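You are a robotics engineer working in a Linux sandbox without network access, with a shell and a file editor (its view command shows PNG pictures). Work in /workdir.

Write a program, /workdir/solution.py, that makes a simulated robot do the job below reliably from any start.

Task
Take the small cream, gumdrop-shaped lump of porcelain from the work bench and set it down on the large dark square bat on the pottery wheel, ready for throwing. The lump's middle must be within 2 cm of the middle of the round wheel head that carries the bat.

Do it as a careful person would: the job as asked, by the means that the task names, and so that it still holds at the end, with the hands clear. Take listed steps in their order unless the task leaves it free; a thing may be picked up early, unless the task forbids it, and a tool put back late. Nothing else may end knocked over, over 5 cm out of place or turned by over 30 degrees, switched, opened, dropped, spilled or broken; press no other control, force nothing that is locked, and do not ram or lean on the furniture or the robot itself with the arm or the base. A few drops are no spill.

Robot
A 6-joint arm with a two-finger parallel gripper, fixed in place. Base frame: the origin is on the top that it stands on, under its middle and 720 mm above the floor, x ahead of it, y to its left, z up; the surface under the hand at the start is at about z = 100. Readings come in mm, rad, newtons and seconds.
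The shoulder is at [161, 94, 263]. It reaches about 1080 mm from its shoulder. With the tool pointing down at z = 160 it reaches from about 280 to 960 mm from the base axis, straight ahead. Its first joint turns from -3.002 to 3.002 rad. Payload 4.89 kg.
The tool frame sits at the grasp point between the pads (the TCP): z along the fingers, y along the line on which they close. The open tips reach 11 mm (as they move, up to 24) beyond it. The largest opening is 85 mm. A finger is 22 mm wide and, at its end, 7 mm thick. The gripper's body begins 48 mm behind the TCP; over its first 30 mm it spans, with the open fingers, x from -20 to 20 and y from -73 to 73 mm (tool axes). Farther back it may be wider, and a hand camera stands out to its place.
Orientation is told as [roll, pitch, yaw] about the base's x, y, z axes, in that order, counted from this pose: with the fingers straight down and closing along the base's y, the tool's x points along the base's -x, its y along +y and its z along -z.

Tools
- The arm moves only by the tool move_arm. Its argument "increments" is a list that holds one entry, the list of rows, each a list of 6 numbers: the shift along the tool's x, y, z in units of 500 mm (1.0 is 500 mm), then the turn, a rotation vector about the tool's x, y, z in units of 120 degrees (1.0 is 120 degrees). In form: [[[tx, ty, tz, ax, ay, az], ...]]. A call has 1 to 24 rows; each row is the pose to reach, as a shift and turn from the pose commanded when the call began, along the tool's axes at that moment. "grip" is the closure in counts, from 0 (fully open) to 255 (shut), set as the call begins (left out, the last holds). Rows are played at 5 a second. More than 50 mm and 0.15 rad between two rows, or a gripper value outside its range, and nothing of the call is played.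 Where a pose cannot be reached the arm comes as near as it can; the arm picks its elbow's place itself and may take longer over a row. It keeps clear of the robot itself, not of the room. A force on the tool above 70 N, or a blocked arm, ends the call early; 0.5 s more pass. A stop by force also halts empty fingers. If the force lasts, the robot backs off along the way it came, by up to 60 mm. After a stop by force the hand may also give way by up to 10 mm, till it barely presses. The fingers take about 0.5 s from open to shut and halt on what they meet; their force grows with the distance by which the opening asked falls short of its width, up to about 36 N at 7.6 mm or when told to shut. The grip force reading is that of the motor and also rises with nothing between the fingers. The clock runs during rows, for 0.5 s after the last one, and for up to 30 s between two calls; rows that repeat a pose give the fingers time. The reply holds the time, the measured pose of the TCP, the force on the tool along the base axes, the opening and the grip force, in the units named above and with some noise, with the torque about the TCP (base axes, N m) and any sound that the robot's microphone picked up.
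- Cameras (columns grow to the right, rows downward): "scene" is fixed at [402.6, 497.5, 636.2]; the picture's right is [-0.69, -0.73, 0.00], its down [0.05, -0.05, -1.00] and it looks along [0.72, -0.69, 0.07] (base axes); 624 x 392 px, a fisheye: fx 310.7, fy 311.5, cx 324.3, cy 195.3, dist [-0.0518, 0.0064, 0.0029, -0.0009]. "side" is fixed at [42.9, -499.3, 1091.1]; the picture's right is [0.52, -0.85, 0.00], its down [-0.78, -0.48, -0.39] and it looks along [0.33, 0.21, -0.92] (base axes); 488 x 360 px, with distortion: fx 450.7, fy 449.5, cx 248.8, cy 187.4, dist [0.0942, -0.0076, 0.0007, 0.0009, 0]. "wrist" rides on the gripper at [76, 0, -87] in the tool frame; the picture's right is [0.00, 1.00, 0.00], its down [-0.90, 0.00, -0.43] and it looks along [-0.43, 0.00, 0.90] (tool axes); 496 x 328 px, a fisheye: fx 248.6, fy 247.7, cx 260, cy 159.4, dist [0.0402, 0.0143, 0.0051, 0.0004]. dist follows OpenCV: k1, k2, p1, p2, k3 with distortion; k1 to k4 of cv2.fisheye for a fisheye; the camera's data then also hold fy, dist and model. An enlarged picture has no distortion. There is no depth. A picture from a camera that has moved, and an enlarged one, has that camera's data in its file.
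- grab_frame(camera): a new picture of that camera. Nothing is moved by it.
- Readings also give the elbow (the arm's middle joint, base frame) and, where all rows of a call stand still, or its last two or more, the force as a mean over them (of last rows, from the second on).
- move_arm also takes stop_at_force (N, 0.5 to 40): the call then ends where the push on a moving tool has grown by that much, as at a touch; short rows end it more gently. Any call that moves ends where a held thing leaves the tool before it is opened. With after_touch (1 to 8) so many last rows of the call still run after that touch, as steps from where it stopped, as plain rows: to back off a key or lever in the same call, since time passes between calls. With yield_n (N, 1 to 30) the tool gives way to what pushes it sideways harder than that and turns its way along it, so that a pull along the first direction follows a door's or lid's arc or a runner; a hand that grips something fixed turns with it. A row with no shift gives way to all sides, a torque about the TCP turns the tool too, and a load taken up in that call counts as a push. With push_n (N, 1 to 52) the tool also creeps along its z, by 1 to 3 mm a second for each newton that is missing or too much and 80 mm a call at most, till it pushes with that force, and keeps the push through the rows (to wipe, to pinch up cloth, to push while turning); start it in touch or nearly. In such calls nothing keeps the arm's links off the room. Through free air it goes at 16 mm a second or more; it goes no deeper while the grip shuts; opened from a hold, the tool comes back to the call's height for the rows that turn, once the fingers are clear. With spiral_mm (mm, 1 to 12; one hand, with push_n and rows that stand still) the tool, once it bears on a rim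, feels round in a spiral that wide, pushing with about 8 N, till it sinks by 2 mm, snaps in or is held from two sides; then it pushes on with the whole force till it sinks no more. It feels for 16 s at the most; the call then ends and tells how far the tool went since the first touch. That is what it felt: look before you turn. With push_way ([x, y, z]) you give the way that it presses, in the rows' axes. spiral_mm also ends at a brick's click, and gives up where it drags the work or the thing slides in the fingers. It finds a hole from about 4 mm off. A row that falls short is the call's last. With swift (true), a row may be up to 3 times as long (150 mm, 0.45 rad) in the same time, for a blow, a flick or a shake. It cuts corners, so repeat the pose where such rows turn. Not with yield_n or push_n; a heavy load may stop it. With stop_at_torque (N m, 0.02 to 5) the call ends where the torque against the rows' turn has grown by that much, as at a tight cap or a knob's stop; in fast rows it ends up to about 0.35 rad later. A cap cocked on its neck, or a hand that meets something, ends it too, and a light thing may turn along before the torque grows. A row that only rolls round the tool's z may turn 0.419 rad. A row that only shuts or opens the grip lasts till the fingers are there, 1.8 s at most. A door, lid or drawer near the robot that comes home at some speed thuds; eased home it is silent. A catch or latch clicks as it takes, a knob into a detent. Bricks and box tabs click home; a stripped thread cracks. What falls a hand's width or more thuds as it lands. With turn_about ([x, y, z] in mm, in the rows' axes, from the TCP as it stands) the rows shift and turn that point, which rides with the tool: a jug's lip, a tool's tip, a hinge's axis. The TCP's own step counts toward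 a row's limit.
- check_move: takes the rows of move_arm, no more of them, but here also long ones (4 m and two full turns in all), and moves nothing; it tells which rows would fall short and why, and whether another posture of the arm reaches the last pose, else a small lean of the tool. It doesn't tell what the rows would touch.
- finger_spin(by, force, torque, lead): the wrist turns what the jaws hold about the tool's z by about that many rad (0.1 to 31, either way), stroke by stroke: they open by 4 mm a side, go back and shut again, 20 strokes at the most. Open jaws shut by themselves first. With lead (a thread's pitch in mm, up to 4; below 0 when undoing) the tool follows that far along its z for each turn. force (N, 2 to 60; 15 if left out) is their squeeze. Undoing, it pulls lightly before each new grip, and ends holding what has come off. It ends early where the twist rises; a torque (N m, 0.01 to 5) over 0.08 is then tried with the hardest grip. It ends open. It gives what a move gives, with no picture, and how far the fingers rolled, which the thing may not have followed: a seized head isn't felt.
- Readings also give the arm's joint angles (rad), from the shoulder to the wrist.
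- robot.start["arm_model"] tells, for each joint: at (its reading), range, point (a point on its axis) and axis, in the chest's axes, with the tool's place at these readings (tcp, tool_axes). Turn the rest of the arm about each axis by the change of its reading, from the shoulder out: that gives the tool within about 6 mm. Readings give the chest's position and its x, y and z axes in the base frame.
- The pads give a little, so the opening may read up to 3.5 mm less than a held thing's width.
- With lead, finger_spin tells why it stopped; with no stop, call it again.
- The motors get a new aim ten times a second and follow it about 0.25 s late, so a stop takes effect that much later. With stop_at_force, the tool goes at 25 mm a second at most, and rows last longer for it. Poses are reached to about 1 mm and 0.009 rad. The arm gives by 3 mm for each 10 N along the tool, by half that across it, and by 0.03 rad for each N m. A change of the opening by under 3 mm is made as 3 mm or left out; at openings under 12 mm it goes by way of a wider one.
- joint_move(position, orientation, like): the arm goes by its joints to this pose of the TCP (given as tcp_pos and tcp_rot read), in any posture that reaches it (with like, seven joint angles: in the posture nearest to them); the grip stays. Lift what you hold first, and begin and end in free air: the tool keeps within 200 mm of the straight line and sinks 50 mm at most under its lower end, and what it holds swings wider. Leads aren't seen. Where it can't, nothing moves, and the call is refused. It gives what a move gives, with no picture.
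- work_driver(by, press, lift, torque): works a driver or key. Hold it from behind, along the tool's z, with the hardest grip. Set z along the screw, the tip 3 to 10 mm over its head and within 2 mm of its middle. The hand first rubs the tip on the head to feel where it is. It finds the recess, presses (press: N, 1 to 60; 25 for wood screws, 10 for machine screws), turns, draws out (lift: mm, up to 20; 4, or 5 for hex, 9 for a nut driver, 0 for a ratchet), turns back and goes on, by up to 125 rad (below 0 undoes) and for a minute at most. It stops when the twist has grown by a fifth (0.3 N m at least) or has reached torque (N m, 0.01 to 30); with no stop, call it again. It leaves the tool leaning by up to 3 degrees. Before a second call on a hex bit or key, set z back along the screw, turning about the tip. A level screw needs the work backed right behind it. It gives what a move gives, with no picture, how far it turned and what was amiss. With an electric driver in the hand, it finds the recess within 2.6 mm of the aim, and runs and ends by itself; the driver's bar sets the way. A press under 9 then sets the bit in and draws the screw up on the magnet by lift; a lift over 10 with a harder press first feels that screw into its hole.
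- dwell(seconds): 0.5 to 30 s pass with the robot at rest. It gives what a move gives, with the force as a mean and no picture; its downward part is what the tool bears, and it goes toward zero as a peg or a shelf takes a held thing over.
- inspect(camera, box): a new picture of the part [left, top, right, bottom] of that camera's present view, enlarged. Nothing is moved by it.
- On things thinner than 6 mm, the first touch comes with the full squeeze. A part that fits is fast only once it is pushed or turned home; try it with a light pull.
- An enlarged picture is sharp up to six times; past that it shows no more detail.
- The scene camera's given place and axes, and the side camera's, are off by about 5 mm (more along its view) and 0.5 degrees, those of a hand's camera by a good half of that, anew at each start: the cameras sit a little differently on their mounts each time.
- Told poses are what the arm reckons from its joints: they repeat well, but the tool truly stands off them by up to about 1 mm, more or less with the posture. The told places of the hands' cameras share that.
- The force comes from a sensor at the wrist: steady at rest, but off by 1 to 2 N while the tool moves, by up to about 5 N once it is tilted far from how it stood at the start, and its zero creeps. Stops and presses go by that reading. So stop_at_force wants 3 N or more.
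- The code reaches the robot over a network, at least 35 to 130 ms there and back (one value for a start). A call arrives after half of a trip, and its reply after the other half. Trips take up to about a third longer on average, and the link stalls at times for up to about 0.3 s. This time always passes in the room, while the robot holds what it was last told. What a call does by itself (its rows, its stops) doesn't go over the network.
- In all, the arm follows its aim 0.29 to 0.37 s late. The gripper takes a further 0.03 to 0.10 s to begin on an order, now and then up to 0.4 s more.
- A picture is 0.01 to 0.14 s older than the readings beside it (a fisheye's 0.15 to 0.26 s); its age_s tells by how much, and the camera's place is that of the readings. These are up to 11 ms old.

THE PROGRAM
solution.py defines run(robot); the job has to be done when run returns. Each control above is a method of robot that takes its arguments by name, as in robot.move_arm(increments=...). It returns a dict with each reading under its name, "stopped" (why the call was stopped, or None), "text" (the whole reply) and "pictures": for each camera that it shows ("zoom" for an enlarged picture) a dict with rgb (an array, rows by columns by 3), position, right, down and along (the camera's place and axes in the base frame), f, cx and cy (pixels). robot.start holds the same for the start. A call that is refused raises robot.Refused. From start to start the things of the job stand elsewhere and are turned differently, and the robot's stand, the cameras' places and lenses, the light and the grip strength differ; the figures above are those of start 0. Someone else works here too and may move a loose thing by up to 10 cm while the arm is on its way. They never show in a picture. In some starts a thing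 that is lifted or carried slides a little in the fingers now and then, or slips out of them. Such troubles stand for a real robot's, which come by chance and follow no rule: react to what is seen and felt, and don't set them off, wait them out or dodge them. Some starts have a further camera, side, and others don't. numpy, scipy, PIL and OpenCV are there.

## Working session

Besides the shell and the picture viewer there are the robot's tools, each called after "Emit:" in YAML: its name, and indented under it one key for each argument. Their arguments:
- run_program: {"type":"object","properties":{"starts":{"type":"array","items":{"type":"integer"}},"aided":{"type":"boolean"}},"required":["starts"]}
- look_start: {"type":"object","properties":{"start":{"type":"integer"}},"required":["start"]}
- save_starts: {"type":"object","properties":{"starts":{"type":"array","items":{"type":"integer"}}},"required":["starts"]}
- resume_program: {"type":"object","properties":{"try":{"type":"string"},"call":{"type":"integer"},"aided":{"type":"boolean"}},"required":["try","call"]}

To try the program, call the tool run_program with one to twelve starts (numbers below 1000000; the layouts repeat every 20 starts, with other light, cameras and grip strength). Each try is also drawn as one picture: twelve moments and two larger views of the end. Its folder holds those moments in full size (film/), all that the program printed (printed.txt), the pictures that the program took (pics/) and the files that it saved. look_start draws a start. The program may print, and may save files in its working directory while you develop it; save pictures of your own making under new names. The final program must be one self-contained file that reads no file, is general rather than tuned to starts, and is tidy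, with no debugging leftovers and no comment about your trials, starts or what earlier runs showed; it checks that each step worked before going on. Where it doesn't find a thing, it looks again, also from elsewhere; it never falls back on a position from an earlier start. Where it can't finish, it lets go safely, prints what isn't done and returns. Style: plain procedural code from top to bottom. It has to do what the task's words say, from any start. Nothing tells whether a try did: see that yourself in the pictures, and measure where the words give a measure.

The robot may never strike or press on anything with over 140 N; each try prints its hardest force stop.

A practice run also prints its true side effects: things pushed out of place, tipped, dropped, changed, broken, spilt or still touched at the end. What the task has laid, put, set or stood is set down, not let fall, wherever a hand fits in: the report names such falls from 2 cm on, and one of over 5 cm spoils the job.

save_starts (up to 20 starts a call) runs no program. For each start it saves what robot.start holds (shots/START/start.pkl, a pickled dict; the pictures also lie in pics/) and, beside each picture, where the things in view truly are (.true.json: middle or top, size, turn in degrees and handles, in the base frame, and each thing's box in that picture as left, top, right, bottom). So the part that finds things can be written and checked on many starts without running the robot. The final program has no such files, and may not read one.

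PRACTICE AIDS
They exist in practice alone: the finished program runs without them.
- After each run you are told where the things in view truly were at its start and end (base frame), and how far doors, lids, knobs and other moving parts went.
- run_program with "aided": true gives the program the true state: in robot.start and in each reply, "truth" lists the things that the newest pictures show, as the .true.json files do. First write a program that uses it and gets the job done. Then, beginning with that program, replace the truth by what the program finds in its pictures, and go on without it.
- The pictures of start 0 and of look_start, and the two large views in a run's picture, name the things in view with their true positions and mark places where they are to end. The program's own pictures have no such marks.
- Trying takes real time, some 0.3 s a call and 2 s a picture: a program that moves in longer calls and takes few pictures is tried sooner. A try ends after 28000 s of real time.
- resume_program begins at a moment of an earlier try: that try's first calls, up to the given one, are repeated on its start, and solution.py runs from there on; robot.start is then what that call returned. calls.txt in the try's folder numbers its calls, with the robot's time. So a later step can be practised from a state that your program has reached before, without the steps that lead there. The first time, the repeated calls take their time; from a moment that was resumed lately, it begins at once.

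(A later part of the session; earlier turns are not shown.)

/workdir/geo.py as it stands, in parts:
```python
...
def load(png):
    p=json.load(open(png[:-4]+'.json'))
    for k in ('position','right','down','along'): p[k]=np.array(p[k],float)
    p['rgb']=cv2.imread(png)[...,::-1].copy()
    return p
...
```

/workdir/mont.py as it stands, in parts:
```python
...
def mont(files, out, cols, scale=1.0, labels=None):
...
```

View /workdir/v/a.png

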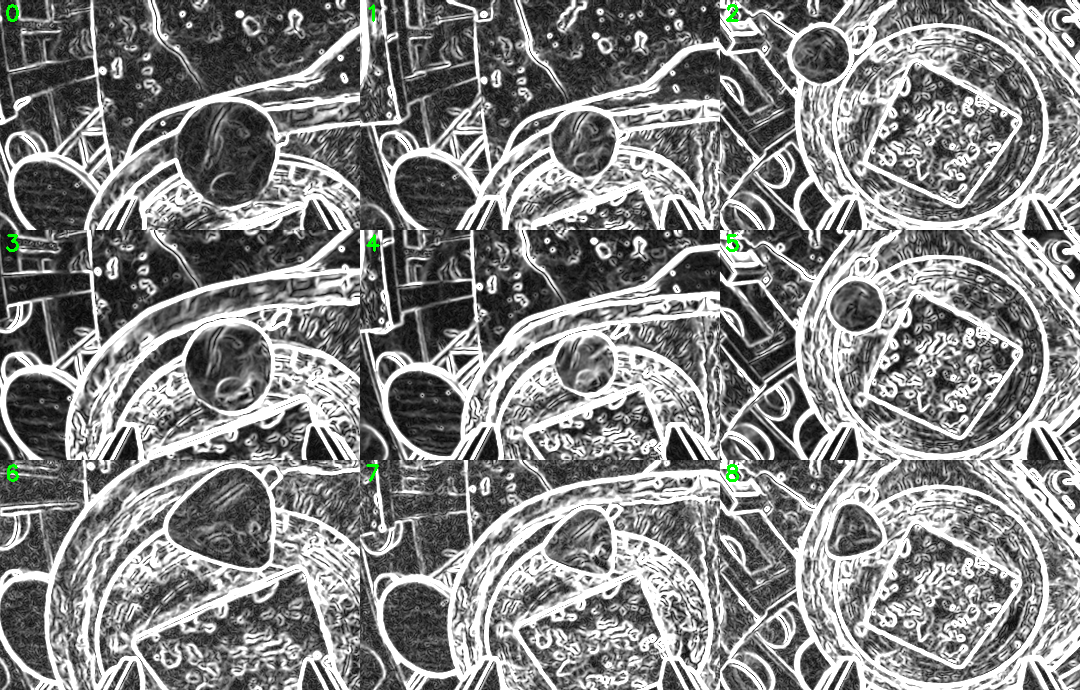

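```bash
cd /workdir && ls && cat solution.py
```

```text
data.py
geo.py
mont.py
per.py
pics
runs
shots
solution.py
start0
t1.py
t2.py
t3.py
t4.py
t5.py
truth.py
v
v1.py
v2.py
"""Take the porcelain lump from the bench and set it on the middle of the pottery wheel.

Lengths are in mm and angles in rad, in the base frame. The tool always points straight down.
"""
import cv2
import numpy as np
from scipy.ndimage import gaussian_filter1d, map_coordinates, median_filter
from scipy.optimize import least_squares
from scipy.spatial.transform import Rotation

# The lump as a solid of revolution: (height over its foot, radius).
LUMP_PROFILE = np.array([[0, 33], [8, 37.5], [17, 40], [25, 39], [35, 36],
                         [45, 31.5], [55, 26.5], [65, 19], [73, 9]])
LUMP_MIDDLE = 30.0
BAT_SIDE = 190.0
BAT_THICKNESS = 9.0
HEAD_RADIUS = 178.0

TRAVEL_Z = 460.0
SQUEEZE = 16.0
CENTRED = 12.0
ATTEMPTS = 8

UP = np.array([0.0, 0.0, 1.0])
ANGLES = np.linspace(0, 2 * np.pi, 60, endpoint=False)
SPOKES = np.c_[np.cos(ANGLES), np.sin(ANGLES)]
LEVEL_SPOKES = np.c_[SPOKES, np.zeros(len(SPOKES))]


def log(*a):
    print(*a, file=open("log.txt", "a"))


def unit(vectors):
    return vectors / np.linalg.norm(vectors, axis=-1, keepdims=True)


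def wrap(angle):
    return (angle + np.pi) % (2 * np.pi) - np.pi


def bearing(vector):
    return np.arctan2(vector[1], vector[0])


def heading(yaw):
    return np.array([np.cos(yaw), np.sin(yaw), 0.0])


def level_distance(a, b):
    return np.hypot(a[0] - b[0], a[1] - b[1])


def within_reach(place):
    return 250 < np.hypot(place[0], place[1]) < 1000 and -100 < place[2] < 350


def camera_model(pic):
    matrix = np.array([[pic["f"], 0, pic["cx"]], [0, pic.get("fy", pic["f"]), pic["cy"]], [0, 0, 1]], float)
    lens = cv2.fisheye if pic.get("model") == "fisheye" else cv2
    axes = np.array([pic["right"], pic["down"], pic["along"]], float)
    return lens, matrix, np.array(pic.get("dist", np.zeros(5)), float), axes


def rays(pic, pixels):
    """Directions in which the given pixels look."""
    lens, matrix, dist, axes = camera_model(pic)
    flat = lens.undistortPoints(np.asarray(pixels, float).reshape(-1, 1, 2), matrix, dist)[:, 0]
    return unit(np.c_[flat, np.ones(len(flat))] @ axes)


def project(pic, points):
    """Pixels at which the given points appear."""
    lens, matrix, dist, axes = camera_model(pic)
    local = ((points - pic["position"]) @ axes.T).reshape(-1, 1, 3)
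    pixels = lens.projectPoints(local, np.zeros(3), np.zeros(3), matrix, dist)[0]
    return pixels.reshape(*points.shape[:-1], 2)


# ---------------------------------------------------------------- outlines

def brightness(pic):
    return cv2.GaussianBlur(pic["rgb"][..., :2].mean(axis=2).astype(np.float32), (0, 0), 0.8)


def sample(image, pixels):
    return map_coordinates(image, [pixels[..., 1], pixels[..., 0]], order=1, mode="nearest")


def convex_patches(image, dark):
    """Hulls of the convex bright (or dark) patches wholly in the image, over many thresholds."""
    hulls = []
    for level in range(50, 250, 8):
        mask = ((image > level) != dark).astype(np.uint8)
        mask = cv2.morphologyEx(mask, cv2.MORPH_OPEN, np.ones((3, 3), np.uint8))
        for contour in cv2.findContours(mask, cv2.RETR_LIST, cv2.CHAIN_APPROX_SIMPLE)[0]:
            area = -cv2.contourArea(contour, oriented=True)  # negative for a hole
            if area < 100:
                continue
            x, y, width, height = cv2.boundingRect(contour)
            margin = min(x, y, image.shape[1] - x - width, image.shape[0] - y - height)
            hull = cv2.convexHull(contour)
            if margin > 0 and area > 0.9 * cv2.contourArea(hull):
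                hulls.append(hull[:, 0].astype(np.float32))
    return hulls


def steepest_fall(profiles, steps):
    """For each brightness profile, the step at which it darkens fastest."""
    slope = gaussian_filter1d(profiles, 1.5, axis=1, order=1, mode="nearest")
    return steps[np.arange(len(steps)), slope.argmin(axis=1)]


def snap_outline(image, hull):
    """The edge of a bright patch, as its middle pixel and spokes from there."""
    middle = np.array(cv2.minAreaRect(hull)[0])
    normals = (np.roll(hull, -1, axis=0) - hull)[:, ::-1] * [1, -1]
    radii = 1 / (SPOKES @ normals.T / ((hull - middle) * normals).sum(axis=1)).max(axis=1)
    for band, smoothing in ((0.15, 11), (0.04, 3)):
        steps = radii[:, None] + np.linspace(-1, 1, 41) * (band * radii.mean() + 1.5)
        profiles = sample(image, middle + steps[..., None] * SPOKES[:, None])
        radii = median_filter(steepest_fall(profiles, steps), smoothing, mode="wrap")
    return middle, radii[:, None] * SPOKES


# ---------------------------------------------------------------- seeing the wheel

def head_rim(pic, image, bat):
    """The bright disc round a supposed bat: its middle, radius and the rays to its rim."""
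    steps = np.tile(np.linspace(0.72, 1.15, 60) * BAT_SIDE, (len(SPOKES), 1))
    profiles = sample(image, project(pic, bat + steps[..., None] * LEVEL_SPOKES[:, None]))
    edge = steepest_fall(profiles, steps)[:, None] * LEVEL_SPOKES
    quarter = len(edge) // 4
    circles = []
    for i in range(len(edge)):
        three = edge[[i, i - quarter, i - 2 * quarter], :2]
        x, y, rest = np.linalg.solve(np.c_[2 * three, np.ones(3)], (three ** 2).sum(axis=1))
        middle, radius = np.array([x, y, 0]), np.sqrt(rest + x * x + y * y)
        on_rim = np.abs(np.linalg.norm(edge - middle, axis=1) - radius) < 3
        circles.append((bat + middle, radius, unit(bat + edge[on_rim] - pic["position"])))
    return max(circles, key=lambda circle: len(circle[2]))


def see_wheel(pic):
    """The best sighting of a dark level square on a bright disc, or None."""
    image = brightness(pic)
    sightings = []
    for hull in convex_patches(image, dark=True):
        edge = rays(pic, hull)
        if edge[:, 2].max() > -0.3:
            continue
        level = (1000 * edge[:, :2] / -edge[:, 2:]).astype(np.float32)
        middle, size, _ = cv2.minAreaRect(level)
        if cv2.contourArea(level) < 0.85 * max(size) ** 2:
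            continue
        bat = pic["position"] + np.append(middle, -1000) * BAT_SIDE / np.mean(size)
        on_bat = np.median(sample(image, project(pic, bat + 0.42 * BAT_SIDE * LEVEL_SPOKES)))
        on_head = np.percentile(sample(image, project(pic, bat + 0.8 * BAT_SIDE * LEVEL_SPOKES)), 25)
        if on_bat > 0.8 * on_head:
            continue
        middle, radius, rim = head_rim(pic, image, bat)
        place = pic["position"] + (middle - pic["position"]) * HEAD_RADIUS / radius
        if len(rim) >= len(SPOKES) / 2 and within_reach(place):
            sightings.append({"place": place, "rim": rim, "eye": pic["position"]})
    return max(sightings, key=lambda sighting: len(sighting["rim"]), default=None)


# ---------------------------------------------------------------- seeing the lump

def lump_extent(normals, axis=UP):
    """How far the lump reaches from its middle along each of the given directions."""
    along = normals @ axis
    across = np.sqrt(np.clip(1 - along ** 2, 0, 1))
    return (np.outer(along, LUMP_PROFILE[:, 0] - LUMP_MIDDLE) + np.outer(across, LUMP_PROFILE[:, 1])).max(axis=1)


def tangent_planes(pic, outline):
    """Outward normals of the planes through the camera that touch an outline."""
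    edge = rays(pic, outline)
    sight = unit(edge.mean(axis=0))
    across = unit(np.cross(sight, pic["right"]))
    ways = SPOKES @ np.array([across, np.cross(sight, across)])
    spread = (ways @ (edge / (edge @ sight)[:, None]).T).max(axis=1)
    return unit(ways - spread[:, None] * sight)


def see_lumps(pic):
    """Sightings of solid cream things with the lump's outline, the best fitting first."""
    image = brightness(pic)
    sightings = []
    for hull in convex_patches(image, dark=False):
        size = cv2.minAreaRect(hull)[1]
        if min(size) < 0.6 * max(size):
            continue
        middle, spokes = snap_outline(image, hull)
        inner = middle + np.linspace(0.85, 0.1, 16)[:, None, None] * spokes
        shades = sample(image, inner)
        hollowness = np.mean(np.maximum.accumulate(shades) - shades) / np.median(shades)
        surround = np.median(sample(image, middle + 1.25 * spokes)) / np.median(shades)
        red, blue = (np.mean(sample(pic["rgb"][..., k].astype(float), inner)) for k in (0, 2))
        if hollowness > 0.12 or surround > 0.75 or not 0.45 < blue / red < 0.97:
            continue
        normals = tangent_planes(pic, middle + spokes)
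        offset = np.linalg.lstsq(normals, -lump_extent(normals), rcond=None)[0]
        misfit = np.std(normals @ offset + lump_extent(normals))
        if misfit < 3.0 and within_reach(pic["position"] + offset):
            sightings.append({"place": pic["position"] + offset, "misfit": misfit, "surround": surround})
    distinct = []
    for sighting in sorted(sightings, key=lambda sighting: sighting["misfit"]):
        if all(level_distance(sighting["place"], other["place"]) > 50 for other in distinct):
            distinct.append(sighting)
    return distinct


# ---------------------------------------------------------------- moving

def tool_axes(roll_pitch_yaw):
    return Rotation.from_euler("xyz", roll_pitch_yaw).as_matrix() @ np.diag([-1.0, 1.0, -1.0])


def polar(place, yaw, pitch):
    """A pose as bearing, distance and height from the base, the hand's twist from that bearing, and its pitch."""
    return np.array([bearing(place), np.hypot(place[0], place[1]), place[2], wrap(yaw - bearing(place)), pitch])


def read(robot):
    return robot.dwell(seconds=0.5)


def move(robot, place, yaw, pitch=0.0, step=30.0, **options):
    """Go to a pose, on an arc round the base and with a soft start and stop."""
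    state = read(robot)
    start = polar(state["tcp_pos"], state["tcp_rot"][2], state["tcp_rot"][1])
    change = polar(place, yaw, pitch) - start
    length = np.linalg.norm([change[0] * max(start[1], start[1] + change[1]), change[1], change[2]])
    count = int(max(length / step, np.hypot(change[0] + change[3], change[4]) / 0.09)) + 1
    shares = 0.5 - 0.5 * np.cos(np.linspace(0, np.pi, count + 1)[1:])
    for first in range(0, count, 24):
        here, axes = np.array(state["tcp_pos"]), tool_axes(state["tcp_rot"])
        rows = []
        for share in shares[first:first + 24]:
            angle, distance, height, twist, lean = start + share * change
            shift = axes.T @ (distance * heading(angle) + height * UP - here)
            turn = Rotation.from_matrix(axes.T @ tool_axes([0, lean, angle + twist])).as_rotvec()
            rows.append([*(shift / 500).tolist(), *(turn / np.radians(120)).tolist()])
        state = robot.move_arm(increments=[rows], **options)
        if state["stopped"]:
            log("STOP", state["t"], state["stopped"], state["tcp_pos"], state["ft_force"], state["grip_width"], [l for l in state["text"].split("\n") if "sound" in l or "heard" in l])
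            break
    return state


def move_to_height(robot, z, **options):
    state = read(robot)
    return move(robot, [*state["tcp_pos"][:2], z], state["tcp_rot"][2], **options)


def travel(robot, place, yaw):
    """Take the empty hand to a pose, crossing high above the things on the bench."""
    state = read(robot)
    if level_distance(state["tcp_pos"], place) > 40:
        move_to_height(robot, max(state["tcp_pos"][2], TRAVEL_Z - 80))
        move(robot, [place[0], place[1], max(place[2], TRAVEL_Z - 80)], yaw)
    return move(robot, place, yaw)


def set_grip(robot, closure):
    return robot.move_arm(increments=[[[0.0] * 6] * 2], grip=closure)


def picture(robot, camera="wrist"):
    read(robot)
    return robot.grab_frame(camera=camera)["pictures"][camera]


def search_pictures(robot):
    """Pictures from every camera, then from the hand at one lookout after another."""
    for camera in sorted(robot.start["pictures"], reverse=True):
        yield picture(robot, camera)
    first = bearing(robot.start["tcp_pos"])
    for angle in sorted(np.linspace(-1.35, 1.35, 7), key=lambda angle: abs(angle - first)):
        lookout = 500 * heading(angle) + 550 * UP
        travel(robot, lookout, angle)
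        yield picture(robot)
        move(robot, lookout, angle, pitch=-0.45)
        yield picture(robot)


# ---------------------------------------------------------------- the steps

def look_down_on_wheel(robot, wheel, sideways=0.0):
    yaw = bearing(wheel)
    travel(robot, wheel - 70 * heading(yaw) + sideways * heading(yaw + np.pi / 2) + 280 * UP, yaw)
    return picture(robot)


def find_wheel(robot):
    """The middle of the wheel head at the height of the bat's top, or None."""
    for pic in search_pictures(robot):
        sighting = see_wheel(pic)
        for sideways in (50, -50, 0, 80):
            if sighting is None:
                break
            earlier = sighting
            sighting = see_wheel(look_down_on_wheel(robot, earlier["place"], sideways))
            log("wheel", earlier["place"].round(1), sighting and (sighting["place"].round(1), len(sighting["rim"])))
            if sighting and sideways != 50 and np.linalg.norm(sighting["place"] - earlier["place"]) < 10:
                return (sighting["place"] + earlier["place"]) / 2 + BAT_THICKNESS * UP
    return None


def lump_near(pic, expected, radius):
    near = [s for s in see_lumps(pic) if level_distance(s["place"], expected) < radius]
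    log("  lump", [(s["place"].round(1).tolist(), round(s["misfit"], 2), round(s["surround"], 2)) for s in near])
    return near[0]["place"] if near else None


def measure_lump(robot, guess, yaw):
    """The lump's middle, seen with the hand turned both ways so that the camera's mounting error cancels."""
    opposite = yaw + np.pi
    travel(robot, guess + 280 * UP, opposite)
    place = lump_near(picture(robot), guess, 200)
    for _ in range(3):
        if place is None:
            return None
        hover = place + 120 * UP
        travel(robot, hover, opposite)
        behind = lump_near(picture(robot), place, 150)
        move(robot, hover, yaw)
        ahead = lump_near(picture(robot), place, 150)
        if behind is not None and ahead is not None and np.linalg.norm(ahead - behind) < 22:
            middle = (ahead + behind) / 2
            if np.linalg.norm(middle - place) < 20:
                return middle, ahead - middle
        place = ahead
    return None


def grasp_yaw(lump, wheel):
    """A yaw that keeps the hand's camera on the side away from the wheel."""
    twist = wrap(bearing(wheel - lump) - bearing(lump)) if level_distance(lump, wheel) > 100 else 1.0
    return bearing(lump) + np.copysign(np.clip(abs(twist), 0.7, np.pi - 0.7), twist)


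def find_lump(robot, wheel):
    for pic in search_pictures(robot):
        for sighting in see_lumps(pic):
            log("hint", sighting)
            yaw = grasp_yaw(sighting["place"], wheel)
            measured = measure_lump(robot, sighting["place"], yaw)
            if measured is not None:
                return measured[0], measured[1], yaw
    return None


def holding(robot, empty):
    state = robot.dwell(seconds=1.0)
    weight = empty - state["mean force"][2]
    log("  holding", state["t"], round(weight, 2), state["grip_width"], state["grip_force"])
    return weight > 2.0


def pick_up(robot, lump, bias, yaw):
    if abs(lump[2] - LUMP_MIDDLE) < 15:
        bias = bias + (lump[2] - LUMP_MIDDLE) * UP
        lump = np.array([lump[0], lump[1], LUMP_MIDDLE])
    empty = robot.dwell(seconds=1.0)["mean force"][2]
    move(robot, lump + 60 * UP, yaw)
    state = move(robot, lump + 35 * UP, yaw, stop_at_force=5)
    seen = lump_near(picture(robot), lump, 150)
    log("pick", lump.round(1), bias.round(1), None if seen is None else (seen - bias - lump).round(1))
    if state["stopped"] or seen is None or level_distance(seen - bias, lump) > 5:
        move_to_height(robot, lump[2] + 120)
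        return None
    move(robot, lump + 35 * UP, yaw)
    state = move(robot, lump, yaw, stop_at_force=5)
    log("down", state["tcp_pos"], state["ft_force"])
    if state["tcp_pos"][2] > lump[2] + 10:
        move_to_height(robot, lump[2] + 120)
        return None
    for closure in range(30, 130, 10):
        state = set_grip(robot, closure)
        log("  grip", closure, state["grip_width"], state["grip_force"], state["ft_force"])
        if state["grip_force"] >= SQUEEZE:
            break
    move_to_height(robot, lump[2] + 25, step=10)
    if holding(robot, empty):
        return empty
    set_grip(robot, 0)
    move_to_height(robot, lump[2] + 120)
    return None


def carry_and_set_down(robot, wheel, yaw, empty):
    rest = wheel + LUMP_MIDDLE * UP
    above = rest + 100 * UP
    state = move_to_height(robot, above[2], step=20)
    if not state["stopped"] and holding(robot, empty):
        state = move(robot, above, yaw, step=20)
    if not state["stopped"] and holding(robot, empty):
        picture(robot)
        state = move(robot, rest + 45 * UP, yaw, step=20)
    if not state["stopped"] and holding(robot, empty):
        state = move(robot, rest - 20 * UP, yaw, step=3, stop_at_force=4)
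        holding(robot, empty)
    state = set_grip(robot, 0)
    move_to_height(robot, max(state["tcp_pos"][2], above[2]))


def run(robot):
    set_grip(robot, 0)
    wheel = find_wheel(robot)
    if wheel is None:
        print("Not done: the wheel was not found.")
        return
    for _ in range(ATTEMPTS):
        found = find_lump(robot, wheel)
        if found is None:
            print("Not done: the lump was not found.")
            return
        lump, bias, yaw = found
        empty = pick_up(robot, lump, bias, yaw)
        if empty is None:
            continue
        carry_and_set_down(robot, wheel, yaw, empty)
        pic = look_down_on_wheel(robot, wheel)
        head, lump = see_wheel(pic), lump_near(pic, wheel, 150)
        if head is not None and lump is not None:
            log("final", head["place"].round(1), lump.round(1))
            if level_distance(head["place"], lump) < CENTRED:
                print("Done")
                return
    print("Not done")
```

```bash
cd /workdir && cat geo.py data.py truth.py mont.py t5.py; ls runs
```

```text
import cv2, numpy as np, json, pickle
def intrinsics(pic):
    K = np.array([[pic["f"], 0, pic["cx"]], [0, pic.get("fy", pic["f"]), pic["cy"]], [0, 0, 1]], float)
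    return K, np.array(pic.get("dist", np.zeros(5)), float), np.array([pic["right"], pic["down"], pic["along"]], float)
def rays(pic, px):
    K, dist, axes = intrinsics(pic)
    px = np.asarray(px, float).reshape(-1, 1, 2)
    und = cv2.fisheye.undistortPoints if pic.get("model") == "fisheye" else cv2.undistortPoints
    xy = und(px, K, dist).reshape(-1, 2)
    d = np.c_[xy, np.ones(len(xy))] @ axes
    return d / np.linalg.norm(d, axis=1, keepdims=True)
def project(pic, pts):
    K, dist, axes = intrinsics(pic)
    c = ((np.asarray(pts, float).reshape(-1, 3) - pic["position"]) @ axes.T).reshape(-1, 1, 3)
    pr = cv2.fisheye.projectPoints if pic.get("model") == "fisheye" else cv2.projectPoints
    return pr(c, np.zeros(3), np.zeros(3), K, dist)[0].reshape(-1, 2)
def load(png):
    p=json.load(open(png[:-4]+'.json'))
    for k in ('position','right','down','along'): p[k]=np.array(p[k],float)
    p['rgb']=cv2.imread(png)[...,::-1].copy()
    return p
def rect(pic,c,z,half,n=400):
    g=np.linspace(-half,half,n); X,Y=np.meshgrid(c[0]+g,c[1]-g)
    px=project(pic,np.c_[X.ravel(),Y.ravel(),np.full(X.size,z)]).reshape(n,n,2).astype(np.float32)
    return cv2.remap(pic['rgb'],px[...,0],px[...,1],cv2.INTER_CUBIC)[...,::-1].copy()
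def facing(pic,c,half,n=300):
    d=np.array(c,float)-pic['position']; d/=np.linalg.norm(d); u=np.cross(d,[0,0,1]); u/=np.linalg.norm(u); v=np.cross(d,u)
    g=np.linspace(-half,half,n); A,B=np.meshgrid(g,g)
    px=project(pic,np.array(c)+A.reshape(-1,1)*u+B.reshape(-1,1)*v).reshape(n,n,2).astype(np.float32)
    return cv2.remap(pic['rgb'],px[...,0],px[...,1],cv2.INTER_CUBIC)[...,::-1].copy(), np.degrees(np.arcsin(-d[2]))
import pickle, glob, numpy as np
from truth import *
def allpics():
    out=[]
    for d in sorted(glob.glob('shots/*'), key=lambda s:int(s.split('/')[1])):
        s=int(d.split('/')[1]); T=truth(s)
        for c,p in start(s)['pictures'].items():
            out.append((f'{s}{c}',p,np.array(T['small porcelain lump']['centre']),np.array(T['wheel head']['top'])))
    for d in sorted(glob.glob('runs/005_start*')):
        L,H,S=pickle.load(open(d+'/shots.pkl','rb'))
        for k,p in S.items(): out.append((d.split('start')[1]+'_'+k,p,L,H))
    return out
import json, glob, pickle
def truth(s):
    T={}
    for f in glob.glob(f'shots/{s}/pics/*.true.json'):
        for t in json.load(open(f))['things']:
            T.setdefault(t['name'],{}).update({k:v for k,v in t.items() if k!='box'})
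    return T
def start(s): return pickle.load(open(f'shots/{s}/start.pkl','rb'))
import cv2, numpy as np, sys
def mont(files, out, cols, scale=1.0, labels=None):
    ims=[cv2.imread(f) if isinstance(f,str) else f for f in files]
    ims=[cv2.resize(i,None,fx=scale,fy=scale,interpolation=cv2.INTER_AREA) for i in ims]
    h=max(i.shape[0] for i in ims); w=max(i.shape[1] for i in ims)
    rows=(len(ims)+cols-1)//cols
    M=np.zeros((rows*h,cols*w,3),np.uint8)
    for k,i in enumerate(ims):
        i=i.copy()
        cv2.putText(i,str(labels[k] if labels else k),(5,20),0,0.7,(0,255,0),2)
        M[k//cols*h:k//cols*h+i.shape[0],k%cols*w:k%cols*w+i.shape[1]]=i
    cv2.imwrite(out,M)
import glob, sys, time
from v2 import *
from geo import load
from mont import mont
AXES = np.array([UP] + [np.sin(t) * heading(a) + np.cos(t) * UP for t in np.radians(range(10, 130, 10)) for a in np.radians(range(0, 360, 10))])
def extents(normals, axes):
    along = (axes @ normals.T)[..., None]
    return (along * (LUMP_PROFILE[:, 0] - LUMP_MIDDLE) + np.sqrt(np.clip(1 - along ** 2, 0, 1)) * LUMP_PROFILE[:, 1]).max(axis=2)
def edge_strength(pic):
    lab = cv2.GaussianBlur(cv2.cvtColor(pic["rgb"].astype(np.float32) / 255, cv2.COLOR_RGB2Lab), (0, 0), 1.0) * np.float32([1, 2, 2])
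    return np.sqrt(sum((g ** 2).sum(axis=2) for g in np.gradient(lab, axis=(0, 1))))
if __name__=='__main__':
    ims=[]
    for s in (3,4,5):
        for f in sorted(glob.glob(f'runs/008_start{s}/pics/*.png'))[-3:]:
            p=load(f); e=edge_strength(p)
            ims.append(np.clip(e*60,0,255).astype(np.uint8)[:230,40:400,None].repeat(3,2))
    mont(ims,'v/a.png',3,1.0)
003_start0
004_start0
005_start15
005_start18
005_start2
005_start5
005_start8
006_start0
006_start1
006_start2
006_start3
006_start4
006_start5
007_start10
007_start11
007_start12
007_start13
007_start14
007_start15
007_start16
007_start17
007_start6
007_start7
007_start8
007_start9
008_start0
008_start1
008_start2
008_start3
008_start4
008_start5
009_start13
009_start18
009_start19
009_start20
009_start21
009_start22
009_start23
009_start24
009_start25
009_start26
009_start27
009_start28
```

```bash
cd /workdir && python -c "
from mont import mont
import glob
fs=['start0/pics/000_scene.png','start0/pics/000_side.png','start0/pics/000_wrist.png']
mont(fs,'v/a.png',3,1.0)
fs=[]
for s in range(6):
    fs+=sorted(glob.glob(f'runs/008_start{s}/pics/*.png'))[-3:]
mont(fs,'v/b.png',3,0.9,[f.split('start')[1][0]+':'+f.split('/')[-1][:3] for f in fs])
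"; ls runs/008_start0; cat runs/008_start0/printed.txt | head -30; cat runs/009_start20/calls.txt | wc -l; tail -5 runs/009_start20/calls.txt | cut -c1-200; cat runs/009_start20/log.txt
```

```text
calls.txt
film
film.png
log.txt
pics
printed.txt
solution.py
98
94 119.8 s move_arm
95 120.9 s dwell
96 121.7 s move_arm
97 122.8 s dwell
98 122.8 s grab_frame
wheel [ 659.5 -511.2  171.7] (array([ 659.3, -506.5,  173.3]), 58)
wheel [ 659.3 -506.5  173.3] (array([ 659.8, -505.7,  173.9]), 59)
hint {'place': array([ 191.10277734, -523.3162857 ,   48.17232988]), 'misfit': np.float64(0.643108162203825), 'surround': np.float32(0.41609251)}
  lump [([195.7, -523.0, 38.3], np.float64(0.75), np.float32(0.38))]
  lump [([195.1, -523.2, 36.5], np.float64(0.69), np.float32(0.41))]
  lump [([187.9, -518.8, 32.8], np.float64(0.71), np.float32(0.38))]
  lump [([187.8, -518.5, 33.4], np.float64(0.37), np.float32(0.42))]
pick [ 191.5 -521.    30. ] [-3.6  2.2  2.8] [-0.   0.4  0.7]
down [191.2, -521.5, 29.7] [0.0, 0.0, 0.7]
  grip 30 76.8 5.4 [-0.5, 2.0, 2.9]
  grip 40 75.1 10.2 [-0.2, 1.8, 4.3]
  grip 50 73.2 16.3 [-0.2, 0.9, 4.1]
  holding 79.6 4.57 72.4 14.3
  holding 86.5 4.75 72.4 13.9
  holding 96.0 4.34 72.4 14.3
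  holding 101.1 3.96 72.4 14.3
STOP 105.8 stopped in row 16: the force on the tool changed by as much as was asked; the commanded pose now lies on the row's line, as far along as the tool got [659.7, -506.3, 214.0] [0.4, -0.2, -2.5] 72.8 []
  holding 107.4 2.94 72.8 14.4
  lump [([656.5, -501.7, 216.6], np.float64(0.63), np.float32(0.47))]
final [ 658.8 -506.8  173. ] [ 656.5 -501.7  216.6]
```

View /workdir/v/a.png

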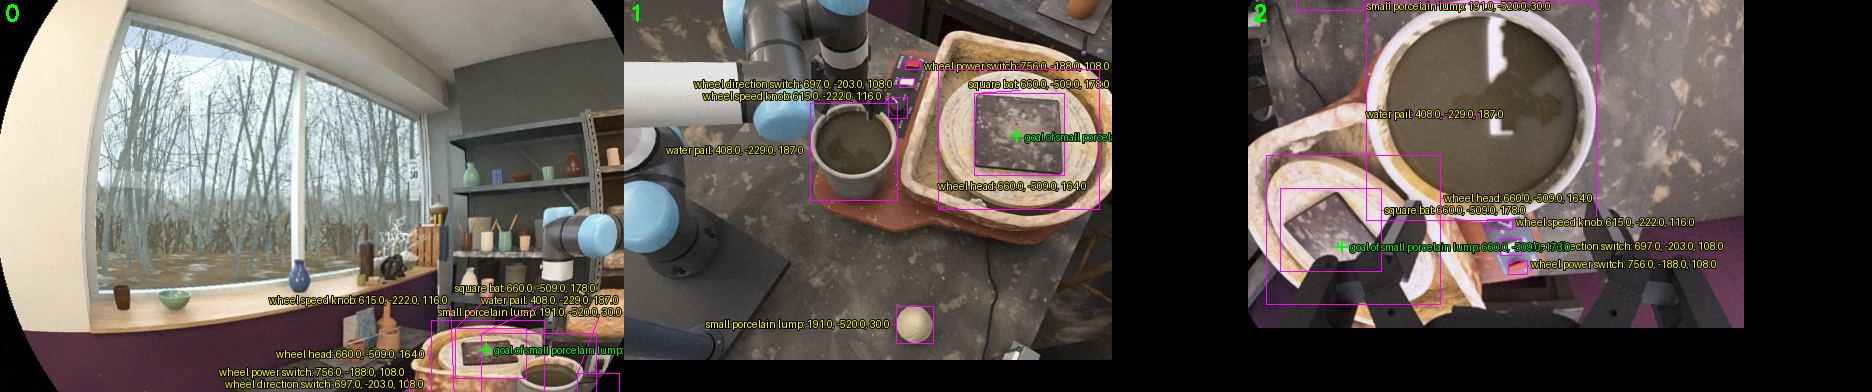

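View /workdir/v/b.png

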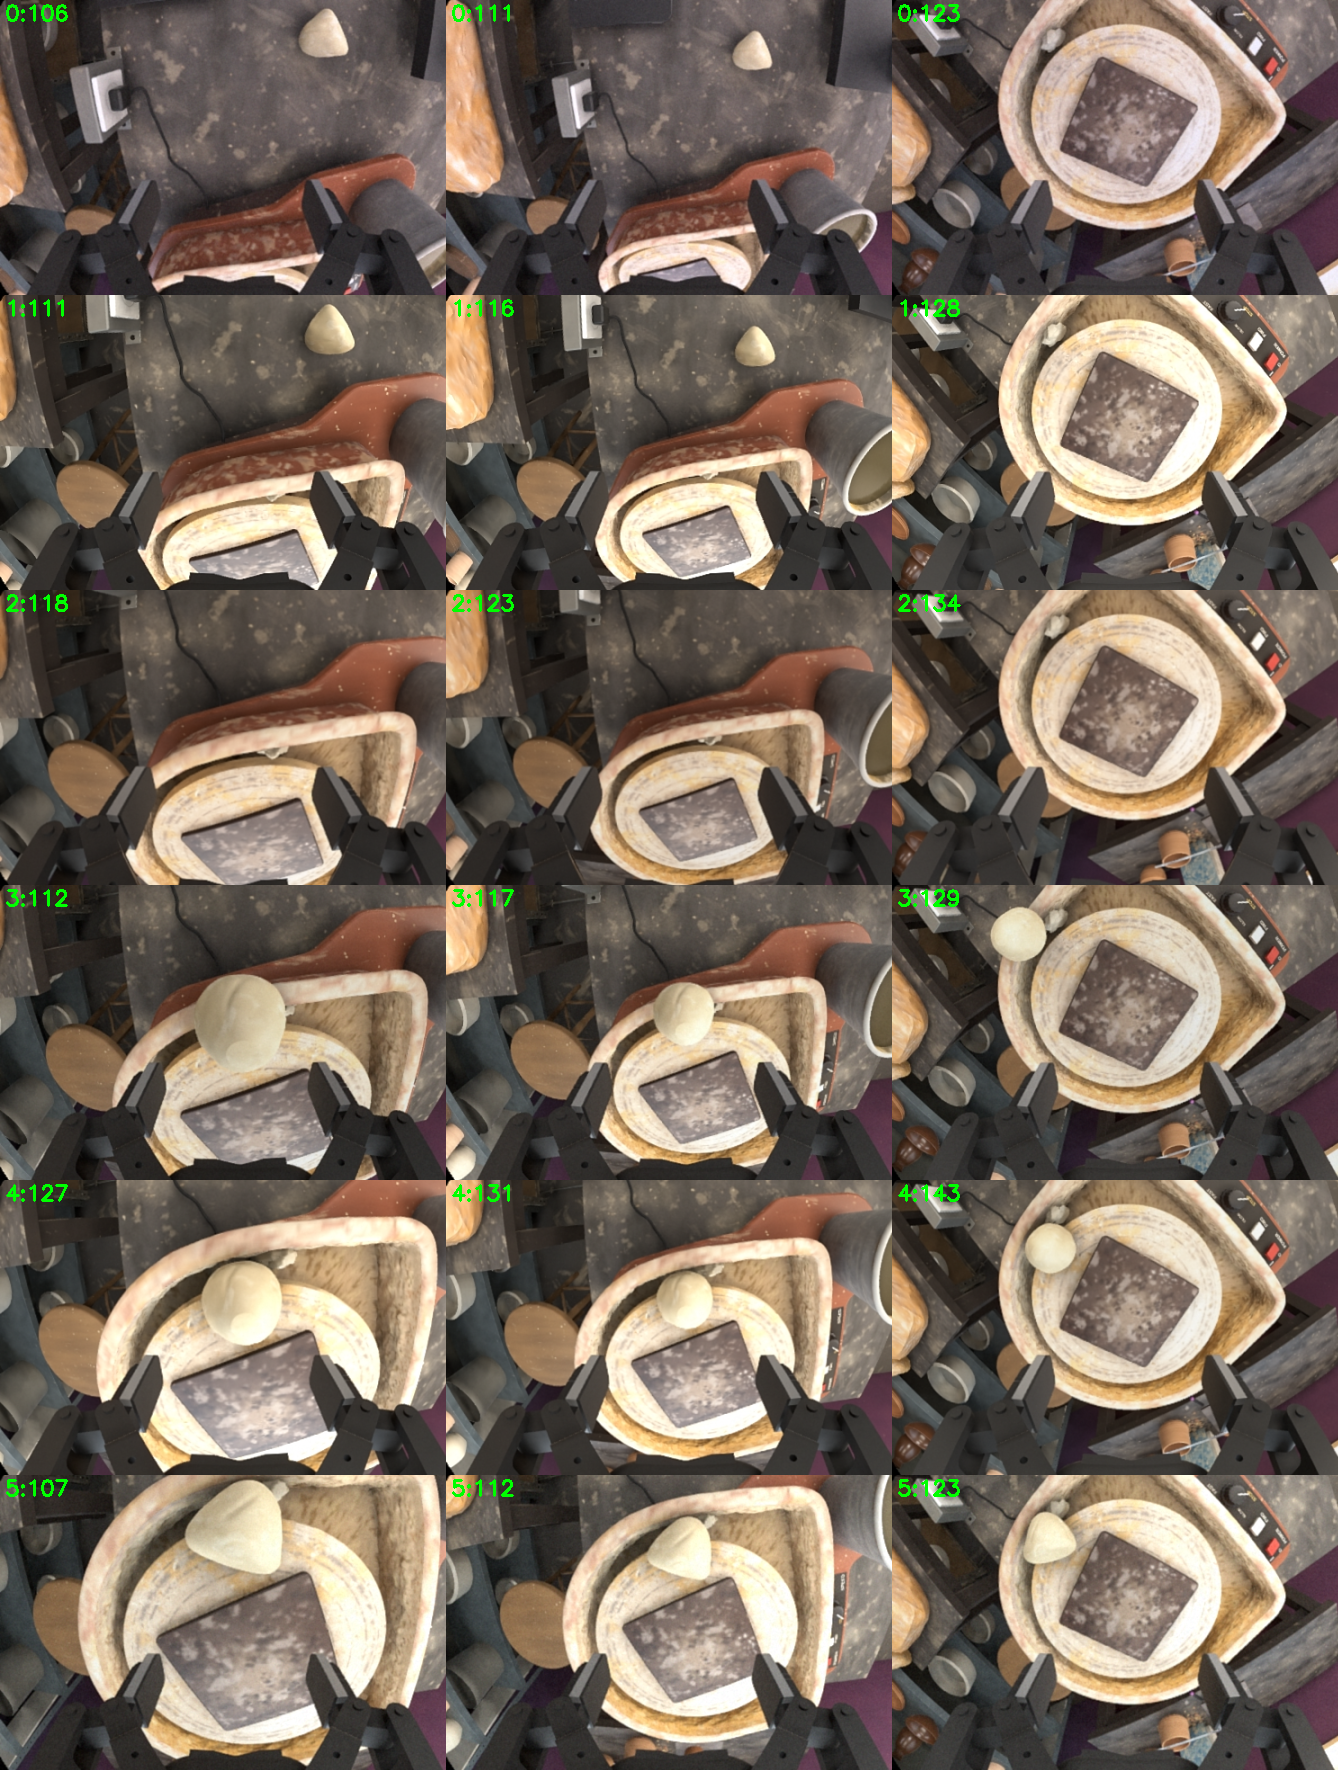

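```bash
cd /workdir && cat > v3.py <<'EOF'
"""Take the porcelain lump from the bench and set it on the middle of the pottery wheel.

Lengths are in mm and angles in rad, in the base frame; the bench top is at z = 0.
A pose of the hand is [x, y, z, yaw, lean], and at lean 0 the fingers point straight down.
"""
import cv2
import numpy as np
from scipy.ndimage import gaussian_filter1d, map_coordinates, median_filter
from scipy.optimize import least_squares
from scipy.spatial.transform import Rotation

# The lump as a solid of revolution: (height over its foot, radius).
LUMP_PROFILE = np.array([[0, 33], [8, 37.5], [17, 40], [25, 39], [35, 36],
                         [45, 31.5], [55, 26.5], [65, 19], [73, 9]])
LUMP_MIDDLE = 30.0      # height of its middle over its foot
LYING_TILT = 2.0        # angle of its axis from the vertical when it lies on its side
BAT_SIDE = 190.0
BAT_THICKNESS = 9.0
HEAD_RADIUS = 178.0

CLEAR_Z = 380.0         # the empty hand crosses the bench no lower than this
HOVER = 180.0           # height over the lump from which it is measured
SQUEEZE = 16.0          # N, holds the soft lump without squashing it
TOUCH = 5.0             # N, ends a careful move
MAX_TWIST = 2.5         # the hand's yaw from the arm's bearing stays within the last joint's range
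CENTRED = 10.0
ATTEMPTS = 10

UP = np.array([0.0, 0.0, 1.0])
ANGLES = np.linspace(0, 2 * np.pi, 60, endpoint=False)
SPOKES = np.c_[np.cos(ANGLES), np.sin(ANGLES)]
LEVEL_SPOKES = np.c_[SPOKES, np.zeros(len(SPOKES))]
RESTING_AXES = np.vstack([UP, np.sin(LYING_TILT) * LEVEL_SPOKES + np.cos(LYING_TILT) * UP])


# ---------------------------------------------------------------- geometry

def unit(vectors):
    return vectors / np.linalg.norm(vectors, axis=-1, keepdims=True)


def wrap(angle):
    return (angle + np.pi) % (2 * np.pi) - np.pi


def bearing(vector):
    return np.arctan2(vector[1], vector[0])


def heading(yaw):
    return np.array([np.cos(yaw), np.sin(yaw), 0.0])


def level_distance(a, b):
    return np.hypot(a[0] - b[0], a[1] - b[1])


def within_reach(place):
    return 250 < np.hypot(place[0], place[1]) < 1000 and abs(bearing(place)) < 1.6 and -80 < place[2] < 300


def camera_model(pic):
    matrix = np.array([[pic["f"], 0, pic["cx"]], [0, pic.get("fy", pic["f"]), pic["cy"]], [0, 0, 1]], float)
    lens = cv2.fisheye if pic.get("model") == "fisheye" else cv2
    axes = np.array([pic["right"], pic["down"], pic["along"]], float)
    return lens, matrix, np.array(pic.get("dist", np.zeros(5)), float), axes


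def rays(pic, pixels):
    """Directions in which the given pixels look."""
    lens, matrix, dist, axes = camera_model(pic)
    flat = lens.undistortPoints(np.asarray(pixels, float).reshape(-1, 1, 2), matrix, dist)[:, 0]
    return unit(np.c_[flat, np.ones(len(flat))] @ axes)


def project(pic, points):
    """Pixels at which the given points appear."""
    lens, matrix, dist, axes = camera_model(pic)
    local = ((points - pic["position"]) @ axes.T).reshape(-1, 1, 3)
    pixels = lens.projectPoints(local, np.zeros(3), np.zeros(3), matrix, dist)[0]
    return pixels.reshape(*points.shape[:-1], 2)


# ---------------------------------------------------------------- outlines

def brightness(pic):
    return cv2.GaussianBlur(pic["rgb"][..., :2].mean(axis=2).astype(np.float32), (0, 0), 0.8)


def edge_strength(pic):
    """How fast the colour changes at each pixel; it shows the lump against a ground as light as itself."""
    lab = cv2.cvtColor(pic["rgb"].astype(np.float32) / 255, cv2.COLOR_RGB2Lab) * np.float32([1, 2, 2])
    return np.linalg.norm(np.dstack(np.gradient(cv2.GaussianBlur(lab, (0, 0), 1.0), axis=(0, 1))), axis=2)


def sample(image, pixels):
    return map_coordinates(image, [pixels[..., 1], pixels[..., 0]], order=1, mode="nearest")


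def convex_patches(masks):
    """Hulls of the convex patches that lie wholly inside any of the masks."""
    hulls = []
    for mask in masks:
        mask = cv2.morphologyEx(mask.astype(np.uint8), cv2.MORPH_OPEN, np.ones((3, 3), np.uint8))
        for contour in cv2.findContours(mask, cv2.RETR_LIST, cv2.CHAIN_APPROX_SIMPLE)[0]:
            area = -cv2.contourArea(contour, oriented=True)  # negative for a hole
            if area < 100:
                continue
            x, y, width, height = cv2.boundingRect(contour)
            margin = min(x, y, mask.shape[1] - x - width, mask.shape[0] - y - height)
            hull = cv2.convexHull(contour)
            if margin > 0 and area > 0.9 * cv2.contourArea(hull):
                hulls.append(hull[:, 0].astype(np.float32))
    return hulls
EOF
cat > t6.py <<'EOF'
import glob, sys, time, pickle
from v3 import *
from geo import load
from mont import mont
from data import allpics
ims=[]
fs=[f for s in (3,4,5) for f in sorted(glob.glob(f'runs/008_start{s}/pics/*.png'))[-3:]]
k=int(sys.argv[1])
for f in fs:
    p=load(f); e=edge_strength(p)
    masks=[cv2.morphologyEx((e<l).astype(np.uint8),cv2.MORPH_OPEN,cv2.getStructuringElement(cv2.MORPH_ELLIPSE,(k,k))) for l in np.geomspace(0.8,5,10)]
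    im=p['rgb'][...,::-1].copy()
    for h in convex_patches(masks):
        cv2.polylines(im,[h.astype(np.int32)],True,(255,0,0),1)
    ims.append(im[:230,40:400])
mont(ims,'v/a.png',3,1.4)
EOF
python t6.py 9
```

```text
(no output)
```

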